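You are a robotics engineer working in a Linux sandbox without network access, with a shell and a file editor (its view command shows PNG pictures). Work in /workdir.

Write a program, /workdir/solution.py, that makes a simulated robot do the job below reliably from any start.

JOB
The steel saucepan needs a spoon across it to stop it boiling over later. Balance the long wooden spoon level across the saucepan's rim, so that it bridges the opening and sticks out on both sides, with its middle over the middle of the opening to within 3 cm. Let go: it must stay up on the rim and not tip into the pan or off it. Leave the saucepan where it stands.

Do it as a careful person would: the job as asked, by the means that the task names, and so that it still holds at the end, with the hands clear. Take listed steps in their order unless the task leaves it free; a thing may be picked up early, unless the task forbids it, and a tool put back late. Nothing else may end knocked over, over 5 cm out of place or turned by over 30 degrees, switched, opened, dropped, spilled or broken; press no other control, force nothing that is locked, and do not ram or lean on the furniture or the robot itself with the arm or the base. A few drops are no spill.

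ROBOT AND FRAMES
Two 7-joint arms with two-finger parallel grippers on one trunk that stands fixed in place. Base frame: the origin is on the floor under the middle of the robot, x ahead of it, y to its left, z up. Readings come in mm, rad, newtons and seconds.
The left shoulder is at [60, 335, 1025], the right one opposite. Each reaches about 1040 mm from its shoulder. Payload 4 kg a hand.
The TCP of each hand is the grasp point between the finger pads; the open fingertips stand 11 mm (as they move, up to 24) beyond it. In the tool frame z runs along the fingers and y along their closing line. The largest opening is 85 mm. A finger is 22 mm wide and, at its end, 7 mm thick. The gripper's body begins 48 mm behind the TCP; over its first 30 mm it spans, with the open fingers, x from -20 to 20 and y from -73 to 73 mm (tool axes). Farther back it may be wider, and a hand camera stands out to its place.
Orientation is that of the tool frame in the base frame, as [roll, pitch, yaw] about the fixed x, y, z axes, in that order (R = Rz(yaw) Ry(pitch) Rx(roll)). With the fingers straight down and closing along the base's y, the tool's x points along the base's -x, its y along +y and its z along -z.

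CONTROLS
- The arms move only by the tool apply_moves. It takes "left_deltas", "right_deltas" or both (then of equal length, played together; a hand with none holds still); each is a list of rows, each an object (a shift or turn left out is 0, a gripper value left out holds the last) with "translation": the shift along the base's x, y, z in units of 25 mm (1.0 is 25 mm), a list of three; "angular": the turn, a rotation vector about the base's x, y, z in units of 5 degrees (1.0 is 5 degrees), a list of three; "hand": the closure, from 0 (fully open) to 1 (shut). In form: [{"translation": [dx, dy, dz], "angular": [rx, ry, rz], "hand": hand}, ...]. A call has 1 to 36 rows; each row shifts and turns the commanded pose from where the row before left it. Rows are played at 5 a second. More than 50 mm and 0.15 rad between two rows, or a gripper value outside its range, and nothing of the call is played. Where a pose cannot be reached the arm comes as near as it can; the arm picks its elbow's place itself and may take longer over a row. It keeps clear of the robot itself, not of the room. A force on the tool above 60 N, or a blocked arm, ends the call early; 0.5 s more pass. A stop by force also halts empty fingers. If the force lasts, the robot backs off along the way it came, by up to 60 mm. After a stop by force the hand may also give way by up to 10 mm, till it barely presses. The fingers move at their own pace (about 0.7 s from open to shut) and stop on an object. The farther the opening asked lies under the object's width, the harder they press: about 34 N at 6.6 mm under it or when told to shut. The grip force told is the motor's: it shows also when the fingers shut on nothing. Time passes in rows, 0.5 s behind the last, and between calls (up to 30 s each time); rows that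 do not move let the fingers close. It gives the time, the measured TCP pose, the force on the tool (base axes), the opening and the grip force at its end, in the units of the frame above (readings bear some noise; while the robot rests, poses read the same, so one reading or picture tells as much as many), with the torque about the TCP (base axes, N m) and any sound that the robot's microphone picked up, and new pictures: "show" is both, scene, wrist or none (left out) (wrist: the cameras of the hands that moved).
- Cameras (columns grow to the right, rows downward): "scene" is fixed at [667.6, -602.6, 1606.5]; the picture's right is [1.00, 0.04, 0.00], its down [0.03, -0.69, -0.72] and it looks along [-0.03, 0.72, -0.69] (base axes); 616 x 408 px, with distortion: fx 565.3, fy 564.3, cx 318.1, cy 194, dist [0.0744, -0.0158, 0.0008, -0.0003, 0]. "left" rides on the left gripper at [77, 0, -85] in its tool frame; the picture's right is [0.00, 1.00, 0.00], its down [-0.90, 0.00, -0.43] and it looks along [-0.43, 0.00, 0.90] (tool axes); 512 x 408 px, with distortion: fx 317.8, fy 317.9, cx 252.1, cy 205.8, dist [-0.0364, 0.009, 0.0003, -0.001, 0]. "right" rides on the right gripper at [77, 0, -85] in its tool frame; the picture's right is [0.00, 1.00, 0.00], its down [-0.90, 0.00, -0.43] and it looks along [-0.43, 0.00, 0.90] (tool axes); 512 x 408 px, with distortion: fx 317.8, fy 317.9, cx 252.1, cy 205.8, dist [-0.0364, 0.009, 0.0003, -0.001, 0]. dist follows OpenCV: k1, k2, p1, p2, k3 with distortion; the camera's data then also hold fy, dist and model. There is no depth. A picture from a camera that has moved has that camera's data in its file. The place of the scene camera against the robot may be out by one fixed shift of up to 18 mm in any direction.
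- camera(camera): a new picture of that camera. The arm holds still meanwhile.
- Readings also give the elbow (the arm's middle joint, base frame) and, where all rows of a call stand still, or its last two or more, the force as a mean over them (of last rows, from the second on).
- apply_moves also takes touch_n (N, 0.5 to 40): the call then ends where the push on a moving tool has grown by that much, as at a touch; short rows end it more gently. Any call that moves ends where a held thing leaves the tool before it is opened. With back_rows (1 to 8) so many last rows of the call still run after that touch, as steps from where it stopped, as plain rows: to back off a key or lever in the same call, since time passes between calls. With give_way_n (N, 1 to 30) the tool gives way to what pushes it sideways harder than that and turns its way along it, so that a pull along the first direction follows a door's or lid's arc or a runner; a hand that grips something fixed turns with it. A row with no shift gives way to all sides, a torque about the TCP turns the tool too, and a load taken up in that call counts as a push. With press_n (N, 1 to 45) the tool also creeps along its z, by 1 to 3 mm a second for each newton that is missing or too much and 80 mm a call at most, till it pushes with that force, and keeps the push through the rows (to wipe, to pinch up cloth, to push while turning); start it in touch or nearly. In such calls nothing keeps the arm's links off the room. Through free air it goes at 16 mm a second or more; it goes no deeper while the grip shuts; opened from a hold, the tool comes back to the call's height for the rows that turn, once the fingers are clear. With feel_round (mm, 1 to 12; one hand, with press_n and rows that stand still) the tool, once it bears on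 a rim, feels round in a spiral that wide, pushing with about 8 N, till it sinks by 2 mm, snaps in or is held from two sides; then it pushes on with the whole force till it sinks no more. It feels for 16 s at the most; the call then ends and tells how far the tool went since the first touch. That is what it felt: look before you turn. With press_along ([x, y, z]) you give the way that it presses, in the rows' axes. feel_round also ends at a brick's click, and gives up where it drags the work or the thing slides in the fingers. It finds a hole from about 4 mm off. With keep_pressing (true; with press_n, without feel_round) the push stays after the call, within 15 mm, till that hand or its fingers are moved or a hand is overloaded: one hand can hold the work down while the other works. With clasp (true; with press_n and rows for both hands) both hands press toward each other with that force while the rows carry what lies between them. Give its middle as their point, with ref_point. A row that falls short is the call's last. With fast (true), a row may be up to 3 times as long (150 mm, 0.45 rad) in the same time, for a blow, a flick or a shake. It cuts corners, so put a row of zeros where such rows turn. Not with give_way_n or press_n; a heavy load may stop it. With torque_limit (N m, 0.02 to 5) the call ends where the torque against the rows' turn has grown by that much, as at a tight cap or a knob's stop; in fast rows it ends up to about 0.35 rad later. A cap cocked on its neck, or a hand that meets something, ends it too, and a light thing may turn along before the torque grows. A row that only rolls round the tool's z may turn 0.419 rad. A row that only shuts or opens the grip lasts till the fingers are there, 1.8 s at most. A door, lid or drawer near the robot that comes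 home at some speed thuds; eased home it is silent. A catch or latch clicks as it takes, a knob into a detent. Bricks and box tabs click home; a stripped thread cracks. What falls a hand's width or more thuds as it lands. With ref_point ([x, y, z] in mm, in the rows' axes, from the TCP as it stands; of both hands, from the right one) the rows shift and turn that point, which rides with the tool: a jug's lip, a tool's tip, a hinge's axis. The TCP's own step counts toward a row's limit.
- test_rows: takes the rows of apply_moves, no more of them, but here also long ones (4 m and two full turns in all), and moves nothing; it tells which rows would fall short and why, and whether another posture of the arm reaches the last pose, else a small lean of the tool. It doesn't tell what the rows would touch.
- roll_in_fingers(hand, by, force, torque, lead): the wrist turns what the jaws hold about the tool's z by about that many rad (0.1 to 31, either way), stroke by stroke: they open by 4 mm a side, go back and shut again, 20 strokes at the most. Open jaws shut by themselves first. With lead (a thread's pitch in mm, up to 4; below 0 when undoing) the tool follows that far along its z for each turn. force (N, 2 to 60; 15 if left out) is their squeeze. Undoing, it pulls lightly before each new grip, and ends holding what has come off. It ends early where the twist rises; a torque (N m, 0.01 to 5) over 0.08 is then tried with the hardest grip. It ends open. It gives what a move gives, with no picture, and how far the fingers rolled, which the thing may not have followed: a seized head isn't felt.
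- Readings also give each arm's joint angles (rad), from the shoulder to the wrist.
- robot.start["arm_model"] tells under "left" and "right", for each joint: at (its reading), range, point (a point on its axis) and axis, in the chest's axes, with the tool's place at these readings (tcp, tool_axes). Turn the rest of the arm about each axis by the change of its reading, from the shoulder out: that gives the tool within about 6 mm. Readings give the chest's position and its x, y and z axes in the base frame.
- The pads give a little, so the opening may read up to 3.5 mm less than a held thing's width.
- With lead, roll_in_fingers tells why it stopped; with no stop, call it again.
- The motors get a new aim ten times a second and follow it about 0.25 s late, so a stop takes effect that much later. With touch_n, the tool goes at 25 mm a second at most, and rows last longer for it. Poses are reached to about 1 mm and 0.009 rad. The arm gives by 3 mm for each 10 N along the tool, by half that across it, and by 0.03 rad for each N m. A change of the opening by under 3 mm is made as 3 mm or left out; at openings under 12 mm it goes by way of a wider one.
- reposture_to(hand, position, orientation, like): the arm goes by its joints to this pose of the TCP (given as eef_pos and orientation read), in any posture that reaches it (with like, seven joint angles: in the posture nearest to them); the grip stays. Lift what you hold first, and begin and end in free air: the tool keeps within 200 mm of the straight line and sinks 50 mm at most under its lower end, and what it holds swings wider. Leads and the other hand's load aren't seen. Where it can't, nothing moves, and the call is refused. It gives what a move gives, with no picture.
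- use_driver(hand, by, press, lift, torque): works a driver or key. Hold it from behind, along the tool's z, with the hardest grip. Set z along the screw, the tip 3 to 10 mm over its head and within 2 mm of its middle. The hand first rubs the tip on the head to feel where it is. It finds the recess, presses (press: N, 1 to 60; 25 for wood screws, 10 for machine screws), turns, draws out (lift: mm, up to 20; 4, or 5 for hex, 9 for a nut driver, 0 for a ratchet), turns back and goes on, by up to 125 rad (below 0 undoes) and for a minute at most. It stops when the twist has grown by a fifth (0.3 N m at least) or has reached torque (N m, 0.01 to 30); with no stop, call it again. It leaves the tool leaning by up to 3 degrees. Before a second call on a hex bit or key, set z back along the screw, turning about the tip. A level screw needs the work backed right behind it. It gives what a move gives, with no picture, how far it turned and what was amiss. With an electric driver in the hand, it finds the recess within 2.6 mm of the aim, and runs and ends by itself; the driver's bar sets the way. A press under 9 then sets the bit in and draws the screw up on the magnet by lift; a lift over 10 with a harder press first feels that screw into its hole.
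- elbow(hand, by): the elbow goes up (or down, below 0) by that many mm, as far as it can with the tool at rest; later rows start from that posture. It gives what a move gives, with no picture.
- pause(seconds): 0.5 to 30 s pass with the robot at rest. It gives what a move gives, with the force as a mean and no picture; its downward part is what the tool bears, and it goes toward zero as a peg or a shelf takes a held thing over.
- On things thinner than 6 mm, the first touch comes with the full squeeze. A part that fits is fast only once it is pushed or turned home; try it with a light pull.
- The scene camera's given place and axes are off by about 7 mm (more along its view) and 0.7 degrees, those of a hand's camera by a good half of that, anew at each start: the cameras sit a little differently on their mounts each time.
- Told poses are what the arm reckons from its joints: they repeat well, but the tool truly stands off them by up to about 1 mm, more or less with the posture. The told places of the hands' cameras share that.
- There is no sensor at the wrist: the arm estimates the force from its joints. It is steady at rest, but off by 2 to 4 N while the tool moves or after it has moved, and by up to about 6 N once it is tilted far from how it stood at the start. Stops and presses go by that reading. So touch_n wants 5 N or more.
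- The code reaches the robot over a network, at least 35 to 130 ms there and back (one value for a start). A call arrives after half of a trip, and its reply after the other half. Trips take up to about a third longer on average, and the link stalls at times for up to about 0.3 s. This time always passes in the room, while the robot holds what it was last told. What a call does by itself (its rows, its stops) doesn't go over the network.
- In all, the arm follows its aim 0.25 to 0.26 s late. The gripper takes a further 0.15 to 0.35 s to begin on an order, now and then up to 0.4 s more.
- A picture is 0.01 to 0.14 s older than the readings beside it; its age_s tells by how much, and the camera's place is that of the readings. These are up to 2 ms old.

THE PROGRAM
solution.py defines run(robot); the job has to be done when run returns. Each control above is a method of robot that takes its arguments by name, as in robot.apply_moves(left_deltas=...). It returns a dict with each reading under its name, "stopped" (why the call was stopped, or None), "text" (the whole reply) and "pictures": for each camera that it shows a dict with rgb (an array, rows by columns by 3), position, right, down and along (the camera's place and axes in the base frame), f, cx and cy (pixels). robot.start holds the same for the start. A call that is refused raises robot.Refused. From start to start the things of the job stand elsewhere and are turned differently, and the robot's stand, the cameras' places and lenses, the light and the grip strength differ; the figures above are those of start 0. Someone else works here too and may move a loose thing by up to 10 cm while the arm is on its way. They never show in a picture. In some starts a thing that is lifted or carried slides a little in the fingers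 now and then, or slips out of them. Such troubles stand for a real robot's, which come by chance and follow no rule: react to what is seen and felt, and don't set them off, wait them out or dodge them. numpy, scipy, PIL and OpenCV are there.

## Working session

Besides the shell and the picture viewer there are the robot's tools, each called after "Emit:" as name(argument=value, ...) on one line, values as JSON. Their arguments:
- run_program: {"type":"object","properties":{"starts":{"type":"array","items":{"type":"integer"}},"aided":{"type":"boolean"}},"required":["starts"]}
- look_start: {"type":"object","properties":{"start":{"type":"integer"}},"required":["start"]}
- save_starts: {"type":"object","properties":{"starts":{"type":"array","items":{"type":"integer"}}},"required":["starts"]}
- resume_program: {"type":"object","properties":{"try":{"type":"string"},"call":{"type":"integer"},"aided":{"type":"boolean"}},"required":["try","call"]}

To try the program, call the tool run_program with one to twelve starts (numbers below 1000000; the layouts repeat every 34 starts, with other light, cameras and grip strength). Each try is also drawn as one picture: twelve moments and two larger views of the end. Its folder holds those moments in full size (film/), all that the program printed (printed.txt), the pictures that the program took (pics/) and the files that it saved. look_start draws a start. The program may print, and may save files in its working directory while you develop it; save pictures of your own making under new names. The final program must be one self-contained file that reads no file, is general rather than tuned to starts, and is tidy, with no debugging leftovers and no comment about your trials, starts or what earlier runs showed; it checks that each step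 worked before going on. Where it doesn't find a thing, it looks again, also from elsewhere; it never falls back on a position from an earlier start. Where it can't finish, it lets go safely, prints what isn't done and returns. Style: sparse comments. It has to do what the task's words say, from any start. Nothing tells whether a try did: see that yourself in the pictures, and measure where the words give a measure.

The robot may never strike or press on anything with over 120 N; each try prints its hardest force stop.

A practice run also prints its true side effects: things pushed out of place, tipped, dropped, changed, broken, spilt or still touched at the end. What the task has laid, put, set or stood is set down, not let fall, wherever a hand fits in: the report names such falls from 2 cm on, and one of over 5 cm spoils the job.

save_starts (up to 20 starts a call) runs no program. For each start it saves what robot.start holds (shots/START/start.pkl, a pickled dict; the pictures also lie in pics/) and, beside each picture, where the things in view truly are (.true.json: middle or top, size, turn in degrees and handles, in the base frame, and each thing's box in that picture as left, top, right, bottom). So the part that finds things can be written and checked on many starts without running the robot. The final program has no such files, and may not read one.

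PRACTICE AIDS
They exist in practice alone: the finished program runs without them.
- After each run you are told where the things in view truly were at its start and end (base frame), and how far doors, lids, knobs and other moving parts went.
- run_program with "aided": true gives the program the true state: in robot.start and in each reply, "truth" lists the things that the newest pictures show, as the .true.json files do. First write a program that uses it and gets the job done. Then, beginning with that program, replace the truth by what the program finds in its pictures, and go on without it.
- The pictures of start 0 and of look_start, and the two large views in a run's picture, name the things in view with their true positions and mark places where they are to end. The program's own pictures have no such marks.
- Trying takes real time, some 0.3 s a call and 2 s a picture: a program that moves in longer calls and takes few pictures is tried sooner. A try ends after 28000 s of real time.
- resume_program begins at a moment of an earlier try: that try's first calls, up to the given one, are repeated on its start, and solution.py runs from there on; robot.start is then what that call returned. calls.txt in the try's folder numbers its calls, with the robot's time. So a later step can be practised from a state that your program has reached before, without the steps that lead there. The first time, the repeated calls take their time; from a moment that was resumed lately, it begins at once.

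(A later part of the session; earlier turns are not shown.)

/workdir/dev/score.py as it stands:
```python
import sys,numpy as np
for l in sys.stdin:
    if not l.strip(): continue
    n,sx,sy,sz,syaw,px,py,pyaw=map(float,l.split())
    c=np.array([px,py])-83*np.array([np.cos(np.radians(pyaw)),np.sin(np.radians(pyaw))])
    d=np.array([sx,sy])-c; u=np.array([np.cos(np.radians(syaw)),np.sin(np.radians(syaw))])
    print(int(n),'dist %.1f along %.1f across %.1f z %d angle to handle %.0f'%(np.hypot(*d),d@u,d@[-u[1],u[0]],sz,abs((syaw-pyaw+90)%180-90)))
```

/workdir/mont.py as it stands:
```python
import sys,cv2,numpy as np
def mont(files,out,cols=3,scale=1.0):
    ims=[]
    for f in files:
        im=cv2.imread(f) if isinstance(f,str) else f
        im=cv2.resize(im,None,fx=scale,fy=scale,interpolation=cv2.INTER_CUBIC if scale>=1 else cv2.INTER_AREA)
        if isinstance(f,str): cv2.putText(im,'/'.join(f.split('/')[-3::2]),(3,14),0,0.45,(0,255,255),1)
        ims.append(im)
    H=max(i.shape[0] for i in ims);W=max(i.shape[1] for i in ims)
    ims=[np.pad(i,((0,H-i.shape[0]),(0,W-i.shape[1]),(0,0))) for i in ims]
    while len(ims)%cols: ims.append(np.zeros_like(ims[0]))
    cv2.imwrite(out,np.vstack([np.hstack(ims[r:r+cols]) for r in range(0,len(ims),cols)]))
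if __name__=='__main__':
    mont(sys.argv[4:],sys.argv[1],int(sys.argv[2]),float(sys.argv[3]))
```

Emit:
run_program(starts=[50001,50002,50003,50004,50005,50006,50007,50008,50009,50010,50011,50012])

```text
start 50001: the program ran to its end; ended at 182 s after 152 calls; force stops 0; side effects: none; picture: runs/022_start50001/film.png
truly, at the start (base frame, mm): wooden spoon middle [510.0, -30.0, 922.0], turned -90.0 degrees; saucepan middle [605.0, -328.0, 963.0], turned 8.0 degrees; cereal bowl middle [581.0, -550.0, 948.0], turned 180.0 degrees
truly, at the end (base frame, mm): wooden spoon middle [522.0, -329.0, 1014.0], turned -85.0 degrees; saucepan middle [605.0, -328.0, 963.0], turned 8.0 degrees; cereal bowl middle [581.0, -550.0, 948.0], turned 180.0 degrees; spray bottle trigger middle [900.0, -78.0, 1139.0], turned to -0.0 degrees (shut 0.0, open 20.0)
truly, parts that move: spray bottle trigger turns from 0 (shut) to 20 (open) degrees: -0 at the start, -0 to -0 on the way, -0 at the end; towel drawer slides from 0 (shut) to 400 (open) mm: 0 at the start, 0 to 0 on the way, 0 at the end
Looking again: the spoon slipped out of the fingers.
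Looking again: the spoon isn't where it was seen.
Looking again: the spoon slipped out of the fingers.
The spoon lies across the rim, its middle 11 mm from the middle of the opening.

start 50002: the program ran to its end; ended at 73 s after 61 calls; force stops 0; side effects: none; picture: runs/022_start50002/film.png
truly, at the start (base frame, mm): wooden spoon middle [789.0, -5.0, 923.0], turned -90.0 degrees; saucepan middle [843.0, -285.0, 963.0], turned 0.0 degrees
truly, at the end (base frame, mm): wooden spoon middle [755.0, -279.0, 1014.0], turned -48.0 degrees; saucepan middle [843.0, -285.0, 963.0], turned 0.0 degrees
truly, parts that move: towel drawer slides from 0 (shut) to 400 (open) mm: 0 at the start, 0 to 0 on the way, 0 at the end; tap lever turns from 0 (shut) to 40 (open) degrees: -0 at the start, -0 to -0 on the way, -0 at the end; tap spout turns from 0 (shut) to 60 (open) degrees: 0 at the start, 0 to 0 on the way, 0 at the end
The spoon lies across the rim, its middle 7 mm from the middle of the opening.

start 50003: the program ran to its end; ended at 74 s after 60 calls; force stops 0; side effects: none; picture: runs/022_start50003/film.png
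truly, at the start (base frame, mm): wooden spoon middle [668.0, 52.0, 923.0], turned -90.0 degrees; saucepan middle [724.0, -287.0, 963.0], turned 1.0 degrees
truly, at the end (base frame, mm): wooden spoon middle [638.0, -281.0, 1014.0], turned -66.0 degrees; saucepan middle [724.0, -287.0, 963.0], turned 1.0 degrees; cereal bowl middle [619.0, -500.0, 948.0], turned 180.0 degrees; spray bottle trigger middle [937.0, -28.0, 1139.0], turned to -0.0 degrees (shut 0.0, open 20.0)
truly, parts that move: spray bottle trigger turns from 0 (shut) to 20 (open) degrees: -0 at the start, -0 to -0 on the way, -0 at the end; towel drawer slides from 0 (shut) to 400 (open) mm: 0 at the start, 0 to 0 on the way, 0 at the end
The spoon lies across the rim, its middle 7 mm from the middle of the opening.

start 50004: the program ran to its end; ended at 69 s after 59 calls; force stops 0; side effects: none; picture: runs/022_start50004/film.png
truly, at the start (base frame, mm): wooden spoon middle [561.0, 56.0, 923.0], turned -90.0 degrees; saucepan middle [705.0, -200.0, 963.0], turned 0.0 degrees
truly, at the end (base frame, mm): wooden spoon middle [618.0, -196.0, 1014.0], turned -66.0 degrees; saucepan middle [705.0, -200.0, 963.0], turned 0.0 degrees; spray bottle trigger middle [881.0, -28.0, 1139.0], turned to -0.0 degrees (shut 0.0, open 20.0); cereal bowl middle [562.0, -500.0, 948.0], turned -180.0 degrees
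truly, parts that move: spray bottle trigger turns from 0 (shut) to 20 (open) degrees: -0 at the start, -0 to -0 on the way, -0 at the end; towel drawer slides from 0 (shut) to 400 (open) mm: 0 at the start, 0 to 0 on the way, 0 at the end
The spoon lies across the rim, its middle 2 mm from the middle of the opening.

start 50005: the program ran to its end; ended at 69 s after 59 calls; force stops 0; side effects: none; picture: runs/022_start50005/film.png
truly, at the start (base frame, mm): wooden spoon middle [661.0, -18.0, 922.0], turned -90.0 degrees; saucepan middle [872.0, -150.0, 963.0], turned 0.0 degrees
truly, at the end (base frame, mm): wooden spoon middle [780.0, -145.0, 1014.0], turned -37.0 degrees; saucepan middle [872.0, -150.0, 963.0], turned 0.0 degrees; cereal bowl middle [729.0, -450.0, 948.0], turned 180.0 degrees
truly, parts that move: towel drawer slides from 0 (shut) to 400 (open) mm: 0 at the start, 0 to 0 on the way, 0 at the end; spray bottle trigger turns from 0 (shut) to 20 (open) degrees: -0 at the start, -0 to -0 on the way, -0 at the end
The spoon lies across the rim, its middle 6 mm from the middle of the opening.

start 50006: the program ran to its end; ended at 71 s after 59 calls; force stops 0; side effects: none; picture: runs/022_start50006/film.png
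truly, at the start (base frame, mm): wooden spoon middle [546.0, -20.0, 922.0], turned -90.0 degrees; saucepan middle [739.0, -200.0, 963.0], turned 0.0 degrees; cereal bowl middle [596.0, -500.0, 948.0], turned -180.0 degrees
truly, at the end (base frame, mm): wooden spoon middle [652.0, -190.0, 1014.0], turned -72.0 degrees; saucepan middle [739.0, -200.0, 963.0], turned 0.0 degrees; cereal bowl middle [596.0, -500.0, 948.0], turned -180.0 degrees; spray bottle trigger middle [915.0, -28.0, 1139.0], turned to -0.0 degrees (shut 0.0, open 20.0)
truly, parts that move: spray bottle trigger turns from 0 (shut) to 20 (open) degrees: -0 at the start, -0 to -0 on the way, -0 at the end; towel drawer slides from 0 (shut) to 400 (open) mm: 0 at the start, 0 to 0 on the way, 0 at the end
The spoon lies across the rim, its middle 10 mm from the middle of the opening.

start 50007: the program ran to its end; ended at 69 s after 59 calls; force stops 0; side effects: none; picture: runs/022_start50007/film.png
truly, at the start (base frame, mm): wooden spoon middle [668.0, -174.0, 922.0], turned -90.0 degrees; saucepan middle [893.0, -235.0, 963.0], turned 0.0 degrees; cereal bowl middle [750.0, -535.0, 948.0], turned 180.0 degrees
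truly, at the end (base frame, mm): wooden spoon middle [805.0, -232.0, 1014.0], turned -48.0 degrees; saucepan middle [893.0, -235.0, 963.0], turned 0.0 degrees
truly, parts that move: towel drawer slides from 0 (shut) to 400 (open) mm: 0 at the start, 0 to 0 on the way, 0 at the end; spray bottle trigger turns from 0 (shut) to 20 (open) degrees: -0 at the start, -0 to -0 on the way, -0 at the end
The spoon lies across the rim, its middle 4 mm from the middle of the opening.

start 50008: the program ran to its end; ended at 69 s after 59 calls; force stops 0; side effects: none; picture: runs/022_start50008/film.png
truly, at the start (base frame, mm): wooden spoon middle [510.0, -128.0, 922.0], turned -90.0 degrees; saucepan middle [728.0, -82.0, 963.0], turned 71.0 degrees
truly, at the end (base frame, mm): wooden spoon middle [696.0, -154.0, 1014.0], turned -54.0 degrees; saucepan middle [728.0, -82.0, 963.0], turned 71.0 degrees
truly, parts that move: towel drawer slides from 0 (shut) to 400 (open) mm: 0 at the start, 0 to 0 on the way, 0 at the end
The spoon lies across the rim, its middle 10 mm from the middle of the opening.

start 50009: the program ran to its end; ended at 119 s after 94 calls; force stops 0; side effects: none; picture: runs/022_start50009/film.png
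truly, at the start (base frame, mm): wooden spoon middle [587.0, 22.0, 922.0], turned -90.0 degrees; saucepan middle [826.0, -227.0, 963.0], turned -86.0 degrees
truly, at the end (base frame, mm): wooden spoon middle [823.0, -140.0, 1014.0], turned -126.0 degrees; saucepan middle [826.0, -227.0, 963.0], turned -86.0 degrees; cereal bowl middle [702.0, -500.0, 948.0], turned 180.0 degrees
truly, parts that move: towel drawer slides from 0 (shut) to 400 (open) mm: 0 at the start, 0 to 0 on the way, 0 at the end; spray bottle trigger turns from 0 (shut) to 20 (open) degrees: -0 at the start, -0 to -0 on the way, -0 at the end
Looking again: the spoon slipped out of the fingers.
The spoon lies across the rim, its middle 6 mm from the middle of the opening.

start 50010: the program ran to its end; ended at 76 s after 59 calls; force stops 0; side effects: none; picture: runs/022_start50010/film.png
truly, at the start (base frame, mm): wooden spoon middle [628.0, 103.0, 923.0], turned -90.0 degrees; saucepan middle [696.0, -150.0, 963.0], turned 0.0 degrees; cereal bowl middle [553.0, -450.0, 948.0], turned 180.0 degrees
truly, at the end (base frame, mm): wooden spoon middle [612.0, -145.0, 1014.0], turned -84.0 degrees; saucepan middle [696.0, -150.0, 963.0], turned 0.0 degrees; spray bottle trigger middle [872.0, 22.0, 1139.0], turned to -0.0 degrees (shut 0.0, open 20.0); cereal bowl middle [553.0, -450.0, 948.0], turned 180.0 degrees; spray bottle middle [853.0, -10.0, 1049.0], turned -120.0 degrees
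truly, parts that move: spray bottle trigger turns from 0 (shut) to 20 (open) degrees: -0 at the start, -0 to -0 on the way, -0 at the end; towel drawer slides from 0 (shut) to 400 (open) mm: 0 at the start, 0 to 0 on the way, 0 at the end
The spoon lies across the rim, its middle 5 mm from the middle of the opening.

start 50011: the program ran to its end; ended at 77 s after 60 calls; force stops 0; side effects: none; picture: runs/022_start50011/film.png
truly, at the start (base frame, mm): wooden spoon middle [510.0, 119.0, 922.0], turned -90.0 degrees; saucepan middle [682.0, -109.0, 963.0], turned 91.0 degrees; cereal bowl middle [552.0, -450.0, 948.0], turned -180.0 degrees
truly, at the end (base frame, mm): wooden spoon middle [674.0, -187.0, 1014.0], turned -54.0 degrees; saucepan middle [682.0, -109.0, 963.0], turned 91.0 degrees; cereal bowl middle [552.0, -450.0, 948.0], turned -180.0 degrees; spray bottle trigger middle [871.0, 22.0, 1139.0], turned to -0.0 degrees (shut 0.0, open 20.0); spray bottle middle [852.0, -10.0, 1049.0], turned -120.0 degrees
truly, parts that move: spray bottle trigger turns from 0 (shut) to 20 (open) degrees: -0 at the start, -0 to -0 on the way, -0 at the end; towel drawer slides from 0 (shut) to 400 (open) mm: 0 at the start, 0 to 0 on the way, 0 at the end
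The spoon lies across the rim, its middle 9 mm from the middle of the opening.

start 50012: the program ran to its end; ended at 76 s after 60 calls; force stops 0; side effects: none; picture: runs/022_start50012/film.png
truly, at the start (base frame, mm): wooden spoon middle [570.0, -96.0, 922.0], turned -90.0 degrees; saucepan middle [843.0, -230.0, 963.0], turned 0.0 degrees
truly, at the end (base frame, mm): wooden spoon middle [754.0, -220.0, 1014.0], turned -48.0 degrees; saucepan middle [843.0, -230.0, 963.0], turned 0.0 degrees; cereal bowl middle [700.0, -530.0, 948.0], turned 180.0 degrees
truly, parts that move: towel drawer slides from 0 (shut) to 400 (open) mm: 0 at the start, 0 to 0 on the way, 0 at the end; spray bottle trigger turns from 0 (shut) to 20 (open) degrees: -0 at the start, -0 to -0 on the way, -0 at the end
The spoon lies across the rim, its middle 15 mm from the middle of the opening.
```

Emit:
run_program(starts=[50013,50014,50015,50016,50017,50018,50019,50020,50021,50022,50023])

```text
start 50013: the program ran to its end; ended at 102 s after 84 calls; force stops 0; side effects: none; picture: runs/023_start50013/film.png
truly, at the start (base frame, mm): wooden spoon middle [518.0, 67.0, 922.0], turned -90.0 degrees; saucepan middle [673.0, -74.0, 963.0], turned 82.0 degrees; cereal bowl middle [573.0, -500.0, 948.0], turned -180.0 degrees
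truly, at the end (base frame, mm): wooden spoon middle [660.0, -150.0, 1014.0], turned -60.0 degrees; saucepan middle [673.0, -74.0, 963.0], turned 82.0 degrees; spray bottle trigger middle [892.0, -28.0, 1139.0], turned to -0.0 degrees (shut 0.0, open 20.0); cereal bowl middle [573.0, -500.0, 948.0], turned -180.0 degrees
truly, parts that move: spray bottle trigger turns from 0 (shut) to 20 (open) degrees: -0 at the start, -0 to -0 on the way, -0 at the end; towel drawer slides from 0 (shut) to 400 (open) mm: 0 at the start, 0 to 0 on the way, 0 at the end
Looking again: the spoon isn't where it was seen.
The spoon lies across the rim, its middle 9 mm from the middle of the opening.

start 50014: the program ran to its end; ended at 72 s after 59 calls; force stops 0; side effects: none; picture: runs/023_start50014/film.png
truly, at the start (base frame, mm): wooden spoon middle [656.0, 105.0, 923.0], turned -90.0 degrees; saucepan middle [797.0, -150.0, 963.0], turned 0.0 degrees
truly, at the end (base frame, mm): wooden spoon middle [711.0, -145.0, 1014.0], turned -66.0 degrees; saucepan middle [797.0, -150.0, 963.0], turned 0.0 degrees; cereal bowl middle [654.0, -450.0, 948.0], turned 180.0 degrees
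truly, parts that move: spray bottle trigger turns from 0 (shut) to 20 (open) degrees: -0 at the start, -0 to -0 on the way, -0 at the end; towel drawer slides from 0 (shut) to 400 (open) mm: 0 at the start, 0 to 0 on the way, 0 at the end
The spoon lies across the rim, its middle 7 mm from the middle of the opening.

start 50015: the program ran to its end; ended at 73 s after 59 calls; force stops 0; side effects: none; picture: runs/023_start50015/film.png
truly, at the start (base frame, mm): wooden spoon middle [551.0, -68.0, 922.0], turned -90.0 degrees; saucepan middle [765.0, -150.0, 963.0], turned 0.0 degrees
truly, at the end (base frame, mm): wooden spoon middle [680.0, -142.0, 1014.0], turned -79.0 degrees; saucepan middle [765.0, -150.0, 963.0], turned 0.0 degrees; cereal bowl middle [622.0, -450.0, 948.0], turned 180.0 degrees; spray bottle trigger middle [941.0, 22.0, 1139.0], turned to -0.0 degrees (shut 0.0, open 20.0)
truly, parts that move: towel drawer slides from 0 (shut) to 400 (open) mm: 0 at the start, 0 to 0 on the way, 0 at the end; spray bottle trigger turns from 0 (shut) to 20 (open) degrees: -0 at the start, -0 to -0 on the way, -0 at the end
The spoon lies across the rim, its middle 7 mm from the middle of the opening.

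start 50016: the program ran to its end; ended at 76 s after 60 calls; force stops 0; side effects: none; picture: runs/023_start50016/film.png
truly, at the start (base frame, mm): wooden spoon middle [592.0, -31.0, 923.0], turned -90.0 degrees; saucepan middle [604.0, -339.0, 963.0], turned -179.0 degrees
truly, at the end (base frame, mm): wooden spoon middle [679.0, -330.0, 1014.0], turned -54.0 degrees; saucepan middle [604.0, -339.0, 963.0], turned -179.0 degrees; spray bottle trigger middle [865.0, -78.0, 1139.0], turned to -0.0 degrees (shut 0.0, open 20.0); cereal bowl middle [546.0, -550.0, 948.0], turned 180.0 degrees
truly, parts that move: spray bottle trigger turns from 0 (shut) to 20 (open) degrees: -0 at the start, -0 to -0 on the way, -0 at the end; towel drawer slides from 0 (shut) to 400 (open) mm: 0 at the start, 0 to 0 on the way, 0 at the end
The spoon lies across the rim, its middle 8 mm from the middle of the opening.

start 50017: the program ran to its end; ended at 76 s after 60 calls; force stops 0; side effects: none; picture: runs/023_start50017/film.png
truly, at the start (base frame, mm): wooden spoon middle [525.0, -204.0, 922.0], turned -90.0 degrees; saucepan middle [783.0, -250.0, 963.0], turned 0.0 degrees; cereal bowl middle [640.0, -550.0, 948.0], turned -180.0 degrees
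truly, at the end (base frame, mm): wooden spoon middle [694.0, -239.0, 1014.0], turned -66.0 degrees; saucepan middle [783.0, -250.0, 963.0], turned 0.0 degrees; cereal bowl middle [640.0, -550.0, 948.0], turned -180.0 degrees
truly, parts that move: towel drawer slides from 0 (shut) to 400 (open) mm: 0 at the start, 0 to 0 on the way, 0 at the end; spray bottle trigger turns from 0 (shut) to 20 (open) degrees: -0 at the start, -0 to -0 on the way, -0 at the end
The spoon lies across the rim, its middle 10 mm from the middle of the opening.

start 50018: the program ran to its end; ended at 142 s after 118 calls; force stops 0; side effects: none; picture: runs/023_start50018/film.png
truly, at the start (base frame, mm): wooden spoon middle [505.0, 160.0, 922.0], turned -90.0 degrees; saucepan middle [817.0, -38.0, 963.0], turned 90.0 degrees; cereal bowl middle [700.0, -423.0, 948.0], turned 180.0 degrees; towel drawer middle [687.0, -95.0, 760.0], slid to 0.0 (shut 0.0, open 400.0)
truly, at the end (base frame, mm): wooden spoon middle [823.0, -118.0, 1014.0], turned -126.0 degrees; saucepan middle [817.0, -38.0, 963.0], turned 90.0 degrees; cereal bowl middle [700.0, -423.0, 948.0], turned 180.0 degrees
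truly, parts that move: towel drawer slides from 0 (shut) to 400 (open) mm: 0 at the start, 0 to 0 on the way, 0 at the end; spray bottle trigger turns from 0 (shut) to 20 (open) degrees: -0 at the start, -0 to -0 on the way, -0 at the end
Looking again: the spoon slipped out of the fingers.
Looking again: the spoon isn't where it was seen.
The spoon lies across the rim, its middle 8 mm from the middle of the opening.

start 50019: the program ran to its end; ended at 111 s after 99 calls; force stops 0; side effects: none; picture: runs/023_start50019/film.png
truly, at the start (base frame, mm): wooden spoon middle [625.0, -360.0, 922.0], turned -90.0 degrees; saucepan middle [843.0, -316.0, 963.0], turned 0.0 degrees; cereal bowl middle [700.0, -616.0, 948.0], turned 180.0 degrees
truly, at the end (base frame, mm): wooden spoon middle [762.0, -306.0, 1014.0], turned -132.0 degrees; saucepan middle [843.0, -316.0, 963.0], turned 0.0 degrees
truly, parts that move: towel drawer slides from 0 (shut) to 400 (open) mm: 0 at the start, 0 to 0 on the way, 0 at the end; spray bottle trigger turns from 0 (shut) to 20 (open) degrees: -0 at the start, -0 to -0 on the way, -0 at the end
Looking again: the spoon slipped out of the fingers.
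The spoon lies across the rim, its middle 8 mm from the middle of the opening.

start 50020: the program ran to its end; ended at 131 s after 118 calls; force stops 0; side effects: none; picture: runs/023_start50020/film.png
truly, at the start (base frame, mm): wooden spoon middle [508.0, 71.0, 922.0], turned -90.0 degrees; saucepan middle [709.0, -200.0, 963.0], turned 0.0 degrees
truly, at the end (base frame, mm): wooden spoon middle [622.0, -190.0, 1014.0], turned -78.0 degrees; saucepan middle [709.0, -200.0, 963.0], turned 0.0 degrees; spray bottle trigger middle [885.0, -28.0, 1139.0], turned to -0.0 degrees (shut 0.0, open 20.0); cereal bowl middle [566.0, -500.0, 948.0], turned 180.0 degrees
truly, parts that move: spray bottle trigger turns from 0 (shut) to 20 (open) degrees: -0 at the start, -0 to -0 on the way, -0 at the end; towel drawer slides from 0 (shut) to 400 (open) mm: 0 at the start, 0 to 0 on the way, 0 at the end
Looking again: the spoon isn't where it was seen.
Looking again: the spoon slipped out of the fingers.
The spoon lies across the rim, its middle 11 mm from the middle of the opening.

start 50021: the program ran to its end; ended at 76 s after 59 calls; force stops 0; side effects: none; picture: runs/023_start50021/film.png
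truly, at the start (base frame, mm): wooden spoon middle [538.0, -224.0, 922.0], turned -90.0 degrees; saucepan middle [807.0, -250.0, 963.0], turned 0.0 degrees; cereal bowl middle [664.0, -550.0, 948.0], turned -180.0 degrees
truly, at the end (base frame, mm): wooden spoon middle [721.0, -239.0, 1014.0], turned -55.0 degrees; saucepan middle [807.0, -250.0, 963.0], turned 0.0 degrees; cereal bowl middle [664.0, -550.0, 948.0], turned -180.0 degrees
truly, parts that move: towel drawer slides from 0 (shut) to 400 (open) mm: 0 at the start, 0 to 0 on the way, 0 at the end; spray bottle trigger turns from 0 (shut) to 20 (open) degrees: -0 at the start, -0 to -0 on the way, -0 at the end
The spoon lies across the rim, its middle 12 mm from the middle of the opening.

start 50022: the program ran to its end; ended at 72 s after 60 calls; force stops 0; side effects: none; picture: runs/023_start50022/film.png
truly, at the start (base frame, mm): wooden spoon middle [513.0, -129.0, 922.0], turned -90.0 degrees; saucepan middle [739.0, -154.0, 963.0], turned 119.0 degrees
truly, at the end (base frame, mm): wooden spoon middle [773.0, -224.0, 1014.0], turned -18.0 degrees; saucepan middle [739.0, -154.0, 963.0], turned 119.0 degrees; cereal bowl middle [700.0, -482.0, 948.0], turned 180.0 degrees
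truly, parts that move: towel drawer slides from 0 (shut) to 400 (open) mm: 0 at the start, 0 to 0 on the way, 0 at the end
The spoon lies across the rim, its middle 8 mm from the middle of the opening.

start 50023: the program ran to its end; ended at 73 s after 59 calls; force stops 0; side effects: none; picture: runs/023_start50023/film.png
truly, at the start (base frame, mm): wooden spoon middle [611.0, 9.0, 923.0], turned -90.0 degrees; saucepan middle [721.0, -320.0, 963.0], turned -16.0 degrees
truly, at the end (base frame, mm): wooden spoon middle [636.0, -291.0, 1014.0], turned -66.0 degrees; saucepan middle [721.0, -320.0, 963.0], turned -16.0 degrees; cereal bowl middle [702.0, -550.0, 948.0], turned 180.0 degrees
truly, parts that move: towel drawer slides from 0 (shut) to 400 (open) mm: 0 at the start, 0 to 0 on the way, 0 at the end; spray bottle trigger turns from 0 (shut) to 20 (open) degrees: -0 at the start, -0 to -0 on the way, -0 at the end
The spoon lies across the rim, its middle 2 mm from the middle of the opening.
```

Emit:
run_program(starts=[50024,50025,50026,50027,50028,50029,50030,50031,50032,50033,50034])

```text
start 50024: the program ran to its end; ended at 99 s after 84 calls; force stops 0; side effects: none; picture: runs/024_start50024/film.png
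truly, at the start (base frame, mm): wooden spoon middle [561.0, 11.0, 922.0], turned -90.0 degrees; saucepan middle [797.0, -200.0, 963.0], turned 0.0 degrees
truly, at the end (base frame, mm): wooden spoon middle [709.0, -194.0, 1014.0], turned -54.0 degrees; saucepan middle [797.0, -200.0, 963.0], turned 0.0 degrees; cereal bowl middle [654.0, -500.0, 948.0], turned 180.0 degrees
truly, parts that move: tap spout turns from 0 (shut) to 60 (open) degrees: 0 at the start, 0 to 0 on the way, 0 at the end; spray bottle trigger turns from 0 (shut) to 20 (open) degrees: -0 at the start, -0 to -0 on the way, -0 at the end; towel drawer slides from 0 (shut) to 400 (open) mm: 0 at the start, 0 to 0 on the way, 0 at the end
Looking again: the spoon isn't where it was seen.
The spoon lies across the rim, its middle 8 mm from the middle of the opening.

start 50025: the program ran to its end; ended at 114 s after 92 calls; force stops 0; side effects: none; picture: runs/024_start50025/film.png
truly, at the start (base frame, mm): wooden spoon middle [559.0, -20.0, 923.0], turned -90.0 degrees; saucepan middle [771.0, -250.0, 963.0], turned 0.0 degrees; cereal bowl middle [628.0, -550.0, 948.0], turned 180.0 degrees
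truly, at the end (base frame, mm): wooden spoon middle [683.0, -244.0, 1014.0], turned -66.0 degrees; saucepan middle [771.0, -250.0, 963.0], turned 0.0 degrees; cereal bowl middle [628.0, -550.0, 948.0], turned 180.0 degrees
truly, parts that move: towel drawer slides from 0 (shut) to 400 (open) mm: 0 at the start, 0 to 0 on the way, 0 at the end; spray bottle trigger turns from 0 (shut) to 20 (open) degrees: -0 at the start, -0 to -0 on the way, -0 at the end
Looking again: the spoon slipped out of the fingers.
The spoon lies across the rim, its middle 10 mm from the middle of the opening.

start 50026: the program ran to its end; ended at 131 s after 118 calls; force stops 0; side effects: none; picture: runs/024_start50026/film.png
truly, at the start (base frame, mm): wooden spoon middle [750.0, 75.0, 922.0], turned -45.0 degrees; saucepan middle [742.0, 283.0, 963.0], turned 135.0 degrees
truly, at the end (base frame, mm): wooden spoon middle [786.0, 223.0, 1014.0], turned -6.0 degrees; saucepan middle [742.0, 283.0, 963.0], turned 135.0 degrees; spray bottle trigger middle [894.0, 501.0, 1139.0], turned to -0.0 degrees (shut 0.0, open 20.0); tap spout middle [542.0, 847.0, 1186.0], turned to 0.0 degrees (shut 0.0, open 60.0); dish soap middle [805.0, 593.0, 1026.0], turned -45.0 degrees
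truly, parts that move: spray bottle trigger turns from 0 (shut) to 20 (open) degrees: -0 at the start, -0 to -0 on the way, -0 at the end; towel drawer slides from 0 (shut) to 400 (open) mm: 0 at the start, 0 to 0 on the way, 0 at the end; tap spout turns from 0 (shut) to 60 (open) degrees: 0 at the start, 0 to 0 on the way, 0 at the end
Looking again: the spoon isn't where it was seen.
Looking again: the spoon slipped out of the fingers.
The spoon lies across the rim, its middle 18 mm from the middle of the opening.

start 50027: the program ran to its end; ended at 73 s after 60 calls; force stops 0; side effects: none; picture: runs/024_start50027/film.png
truly, at the start (base frame, mm): wooden spoon middle [515.0, 97.0, 922.0], turned -90.0 degrees; saucepan middle [743.0, -200.0, 963.0], turned 0.0 degrees; cereal bowl middle [600.0, -500.0, 948.0], turned -180.0 degrees
truly, at the end (base frame, mm): wooden spoon middle [658.0, -195.0, 1014.0], turned -78.0 degrees; saucepan middle [743.0, -200.0, 963.0], turned 0.0 degrees; cereal bowl middle [600.0, -500.0, 948.0], turned -180.0 degrees; spray bottle trigger middle [919.0, -28.0, 1139.0], turned to -0.0 degrees (shut 0.0, open 20.0)
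truly, parts that move: towel drawer slides from 0 (shut) to 400 (open) mm: 0 at the start, 0 to 0 on the way, 0 at the end; spray bottle trigger turns from 0 (shut) to 20 (open) degrees: -0 at the start, -0 to -0 on the way, -0 at the end
The spoon lies across the rim, its middle 8 mm from the middle of the opening.

start 50028: the program ran to its end; ended at 157 s after 128 calls; force stops 0; side effects: none; picture: runs/024_start50028/film.png
truly, at the start (base frame, mm): wooden spoon middle [570.0, 44.0, 922.0], turned -90.0 degrees; saucepan middle [843.0, -220.0, 963.0], turned 0.0 degrees
truly, at the end (base frame, mm): wooden spoon middle [754.0, -215.0, 1014.0], turned -42.0 degrees; saucepan middle [843.0, -220.0, 963.0], turned 0.0 degrees; cereal bowl middle [700.0, -520.0, 948.0], turned 180.0 degrees
truly, parts that move: towel drawer slides from 0 (shut) to 400 (open) mm: 0 at the start, 0 to 0 on the way, 0 at the end; spray bottle trigger turns from 0 (shut) to 20 (open) degrees: -0 at the start, -0 to -0 on the way, -0 at the end
Looking again: the spoon slipped out of the fingers.
Looking again: the spoon slipped out of the fingers.
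The spoon lies across the rim, its middle 7 mm from the middle of the opening.

start 50029: the program ran to its end; ended at 77 s after 61 calls; force stops 0; side effects: none; picture: runs/024_start50029/film.png
truly, at the start (base frame, mm): wooden spoon middle [818.0, 16.0, 922.0], turned -90.0 degrees; saucepan middle [692.0, -266.0, 963.0], turned -175.0 degrees
truly, at the end (base frame, mm): wooden spoon middle [771.0, -255.0, 1014.0], turned -48.0 degrees; saucepan middle [692.0, -266.0, 963.0], turned -175.0 degrees
truly, parts that move: spray bottle trigger turns from 0 (shut) to 20 (open) degrees: -0 at the start, -0 to -0 on the way, -0 at the end; towel drawer slides from 0 (shut) to 400 (open) mm: 0 at the start, 0 to 0 on the way, 0 at the end; tap lever turns from 0 (shut) to 40 (open) degrees: -0 at the start, -0 to -0 on the way, -0 at the end
The spoon lies across the rim, its middle 5 mm from the middle of the opening.

start 50030: the program ran to its end; ended at 75 s after 60 calls; force stops 0; side effects: none; picture: runs/024_start50030/film.png
truly, at the start (base frame, mm): wooden spoon middle [579.0, -79.0, 922.0], turned -90.0 degrees; saucepan middle [843.0, -294.0, 963.0], turned 0.0 degrees
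truly, at the end (base frame, mm): wooden spoon middle [762.0, -286.0, 1014.0], turned -119.0 degrees; saucepan middle [843.0, -294.0, 963.0], turned 0.0 degrees
truly, parts that move: towel drawer slides from 0 (shut) to 400 (open) mm: 0 at the start, 0 to 0 on the way, 0 at the end; spray bottle trigger turns from 0 (shut) to 20 (open) degrees: -0 at the start, -0 to -0 on the way, -0 at the end
The spoon lies across the rim, its middle 9 mm from the middle of the opening.

start 50031: the program ran to its end; ended at 70 s after 60 calls; force stops 0; side effects: none; picture: runs/024_start50031/film.png
truly, at the start (base frame, mm): wooden spoon middle [578.0, -4.0, 922.0], turned -90.0 degrees; saucepan middle [697.0, -322.0, 963.0], turned 0.0 degrees
truly, at the end (base frame, mm): wooden spoon middle [610.0, -311.0, 1014.0], turned -96.0 degrees; saucepan middle [697.0, -322.0, 963.0], turned 0.0 degrees; cereal bowl middle [700.0, -524.0, 948.0], turned 180.0 degrees
truly, parts that move: towel drawer slides from 0 (shut) to 400 (open) mm: 0 at the start, 0 to 0 on the way, 0 at the end; spray bottle trigger turns from 0 (shut) to 20 (open) degrees: -0 at the start, -0 to -0 on the way, -0 at the end
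The spoon lies across the rim, its middle 10 mm from the middle of the opening.

start 50032: the program ran to its end; ended at 106 s after 93 calls; force stops 0; side effects: none; picture: runs/024_start50032/film.png
truly, at the start (base frame, mm): wooden spoon middle [565.0, -25.0, 922.0], turned -90.0 degrees; saucepan middle [811.0, -200.0, 963.0], turned 0.0 degrees
truly, at the end (base frame, mm): wooden spoon middle [723.0, -197.0, 1014.0], turned -48.0 degrees; saucepan middle [811.0, -200.0, 963.0], turned 0.0 degrees; cereal bowl middle [668.0, -500.0, 948.0], turned 180.0 degrees
truly, parts that move: towel drawer slides from 0 (shut) to 400 (open) mm: 0 at the start, 0 to 0 on the way, 0 at the end; spray bottle trigger turns from 0 (shut) to 20 (open) degrees: -0 at the start, -0 to -0 on the way, -0 at the end
Looking again: the spoon slipped out of the fingers.
The spoon lies across the rim, its middle 3 mm from the middle of the opening.

start 50033: the program ran to its end; ended at 91 s after 78 calls; force stops 0; side effects: none; picture: runs/024_start50033/film.png
truly, at the start (base frame, mm): wooden spoon middle [530.0, 122.0, 922.0], turned -90.0 degrees; saucepan middle [676.0, -227.0, 963.0], turned -83.0 degrees
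truly, at the end (base frame, mm): wooden spoon middle [660.0, -132.0, 1014.0], turned -49.0 degrees; saucepan middle [676.0, -227.0, 963.0], turned -83.0 degrees
truly, parts that move: spray bottle trigger turns from 0 (shut) to 20 (open) degrees: -0 at the start, -0 to -0 on the way, -0 at the end; towel drawer slides from 0 (shut) to 400 (open) mm: 0 at the start, 0 to 0 on the way, 0 at the end
Looking again: the spoon isn't where it was seen.
Looking again: the spoon slipped out of the fingers.
The spoon lies across the rim, its middle 11 mm from the middle of the opening.

start 50034: the program ran to its end; ended at 71 s after 59 calls; force stops 0; side effects: none; picture: runs/024_start50034/film.png
truly, at the start (base frame, mm): wooden spoon middle [526.0, -288.0, 922.0], turned -90.0 degrees; saucepan middle [726.0, -213.0, 963.0], turned 77.0 degrees; cereal bowl middle [700.0, -604.0, 948.0], turned 180.0 degrees
truly, at the end (base frame, mm): wooden spoon middle [705.0, -284.0, 1014.0], turned -66.0 degrees; saucepan middle [726.0, -213.0, 963.0], turned 77.0 degrees
truly, parts that move: towel drawer slides from 0 (shut) to 400 (open) mm: 0 at the start, 0 to 0 on the way, 0 at the end
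The spoon lies across the rim, its middle 8 mm from the middle of the opening.
```

```bash
cd /workdir && python dev/score.py <<'E' | sort -k3,3n | sed -n '1,2p;30,34p'
50001 522 -329 1014 -85 605 -328 8
50002 755 -279 1014 -48 843 -285 0
50003 638 -281 1014 -66 724 -287 1
50004 618 -196 1014 -66 705 -200 0
50005 780 -145 1014 -37 872 -150 0
50006 652 -190 1014 -72 739 -200 0
50007 805 -232 1014 -48 893 -235 0
50008 696 -154 1014 -54 728 -82 71
50009 823 -140 1014 -126 826 -227 -86
50010 612 -145 1014 -84 696 -150 0
50011 674 -187 1014 -54 682 -109 91
50012 754 -220 1014 -48 843 -230 0
50013 660 -150 1014 -60 673 -74 82
50014 711 -145 1014 -66 797 -150 0
50015 680 -142 1014 -79 765 -150 0
50016 679 -330 1014 -54 604 -339 -179
50017 694 -239 1014 -66 783 -250 0
50018 823 -118 1014 -126 817 -38 90
50019 762 -306 1014 -132 843 -316 0
50020 622 -190 1014 -78 709 -200 0
50021 721 -239 1014 -55 807 -250 0
50022 773 -224 1014 -18 739 -154 119
50023 636 -291 1014 -66 721 -320 -16
50024 709 -194 1014 -54 797 -200 0
50025 683 -244 1014 -66 771 -250 0
50026 786 223 1014 -6 742 283 135
50027 658 -195 1014 -78 743 -200 0
50028 754 -215 1014 -42 843 -220 0
50029 771 -255 1014 -48 692 -266 -175
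50030 762 -286 1014 -119 843 -294 0
50031 610 -311 1014 -96 697 -322 0
50032 723 -197 1014 -48 811 -200 0
50033 660 -132 1014 -49 676 -227 -83
50034 705 -284 1014 -66 726 -213 77
E
echo tries with slips: $(grep -l slipped runs/02[234]_*/printed.txt | wc -l) slips: $(cat runs/02[234]_*/printed.txt | grep -c slipped) moved: $(grep -l "isn't where" runs/02[234]_*/printed.txt | wc -l)
cmp solution.py runs/024_start50034/solution.py && cmp solution.py runs/022_start50001/solution.py && echo same file
grep -n "#" solution.py
python - <<'E'
import cv2,glob
from mont import mont
ims=[]
for f in sorted(glob.glob('runs/024_*/film.png')):
    im=cv2.imread(f)[600:,700:1220].copy(); cv2.putText(im,f.split('/')[1],(5,390),0,0.7,(0,255,255),2); ims.append(im)
mont(ims,'mine/ends.png',4,0.75)
E
```

```text
50009 dist 5.0 along -5.0 across -0.2 z 1014 angle to handle 40
50010 dist 5.1 along -5.1 across -0.5 z 1014 angle to handle 84
50012 dist 11.7 along -11.4 across 2.2 z 1014 angle to handle 48
50031 dist 11.7 along -10.5 across -5.1 z 1014 angle to handle 84
50017 dist 12.5 along -12.5 across -1.0 z 1014 angle to handle 66
50033 dist 13.9 along -13.4 across 3.8 z 1014 angle to handle 34
50026 dist 14.7 along -14.5 across -2.8 z 1014 angle to handle 39
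tries with slips: 10 slips: 12 moved: 7
same file
14:# Spoon frame: origin midway along the shaft's axis, x toward the head, z up. Lengths are in mm.
304:# The shaft isn't quite round, so pinching it rolls the spoon a little.
307:# Balls (x, y, z, radius) that stand in for the hand, its fingers and the spoon in the clearance checks.
410:        # A leaning spoon is gripped deeper, so it can sink farther in the fingers on its way over the rim.
414:        # The top of a tall thing may be out of the picture, so it counts as being as high as a bottle.
699:        # Pressed down by its tail, the spoon would be levered up over the rim before the touch is felt.
```

View /workdir/mine/ends.png

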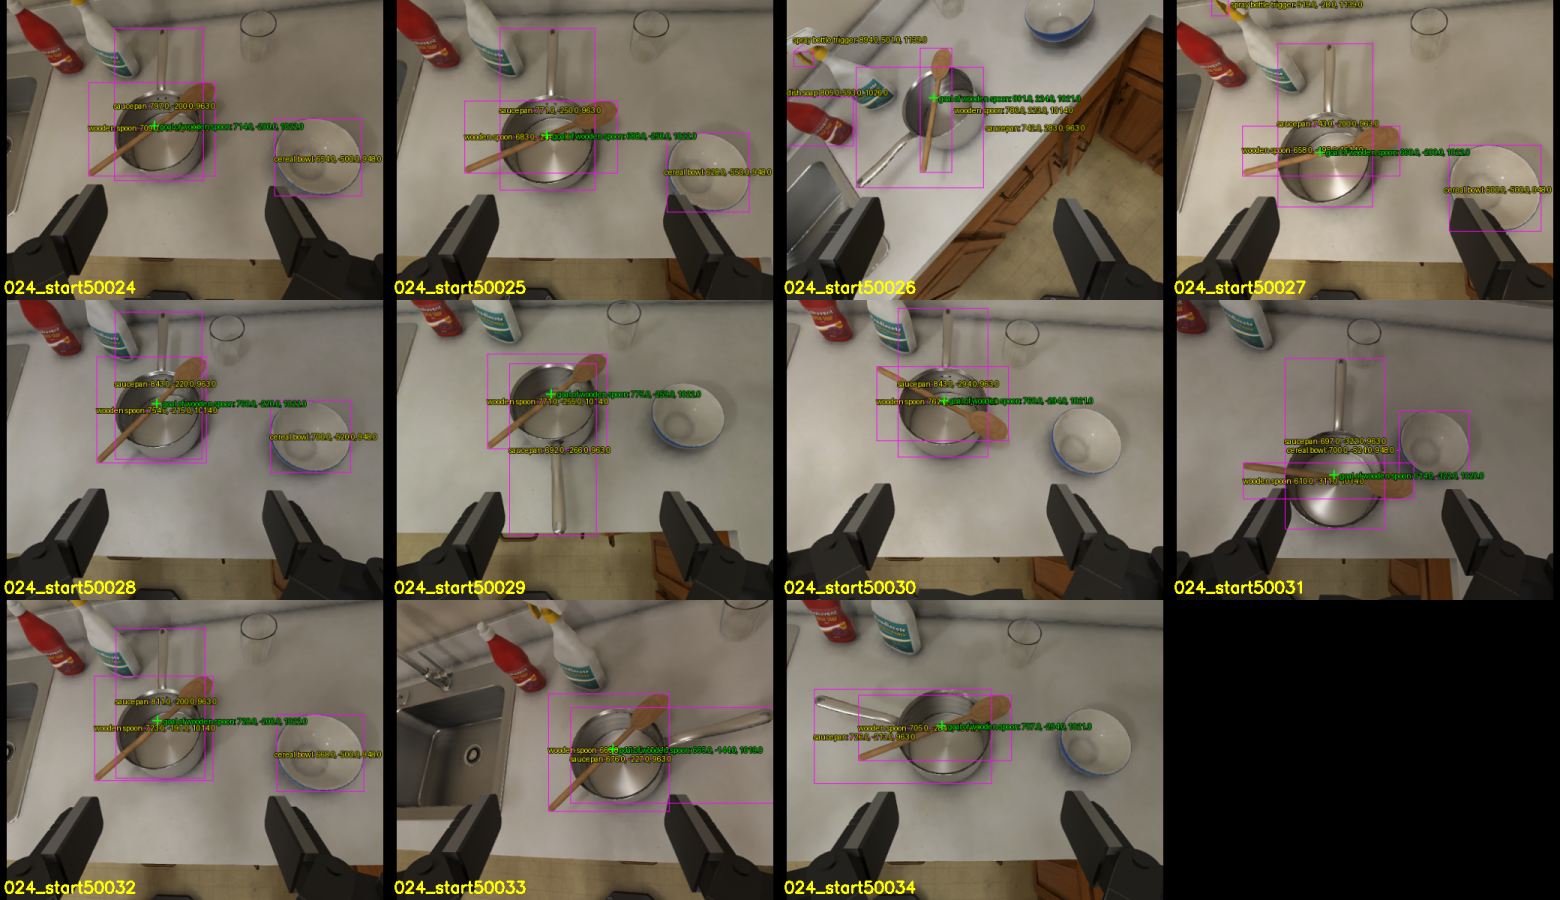

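View /workdir/runs/024_start50033/film.png

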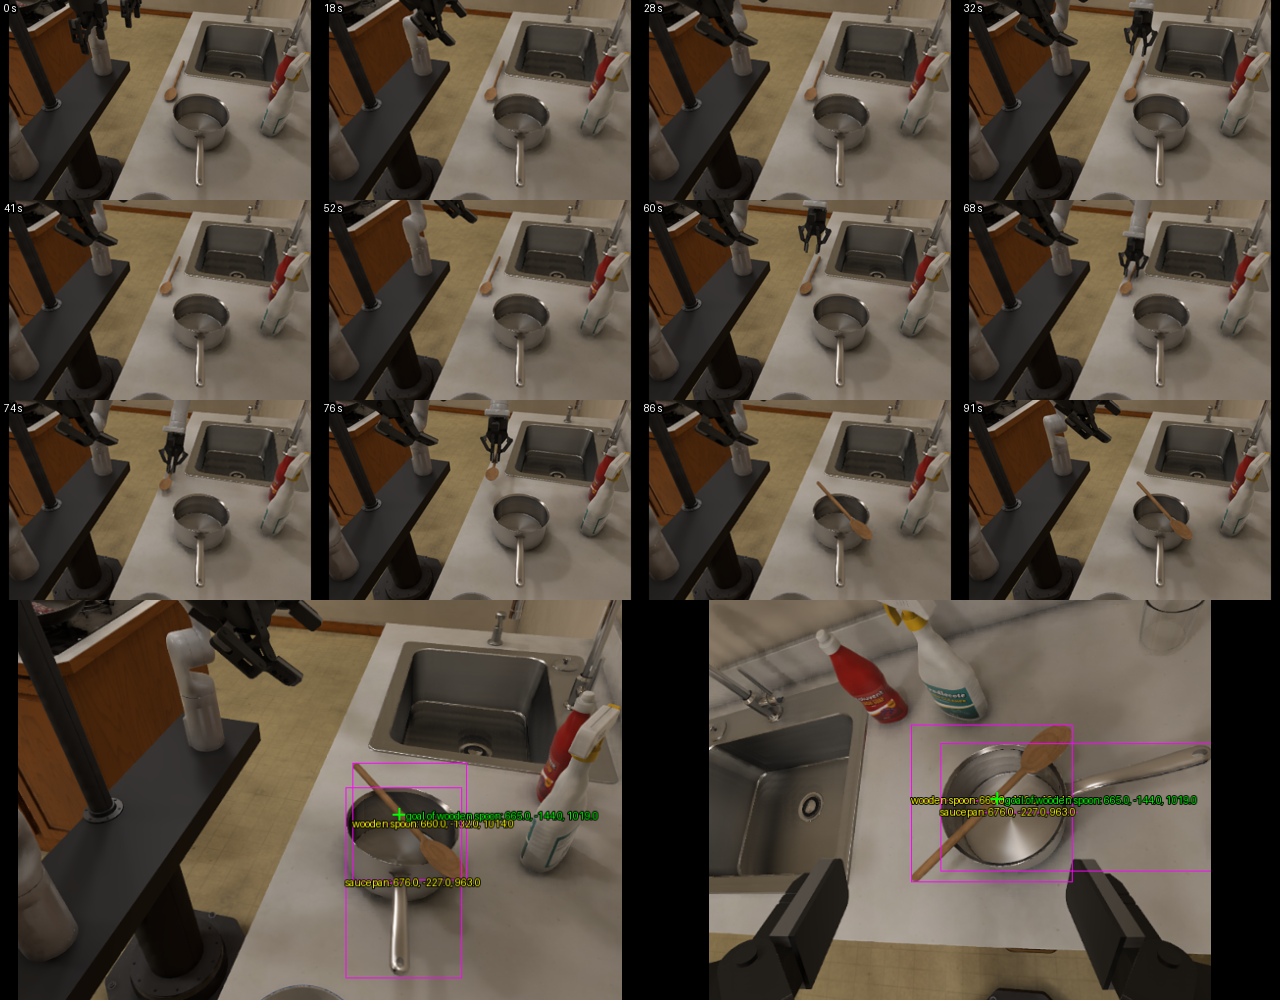

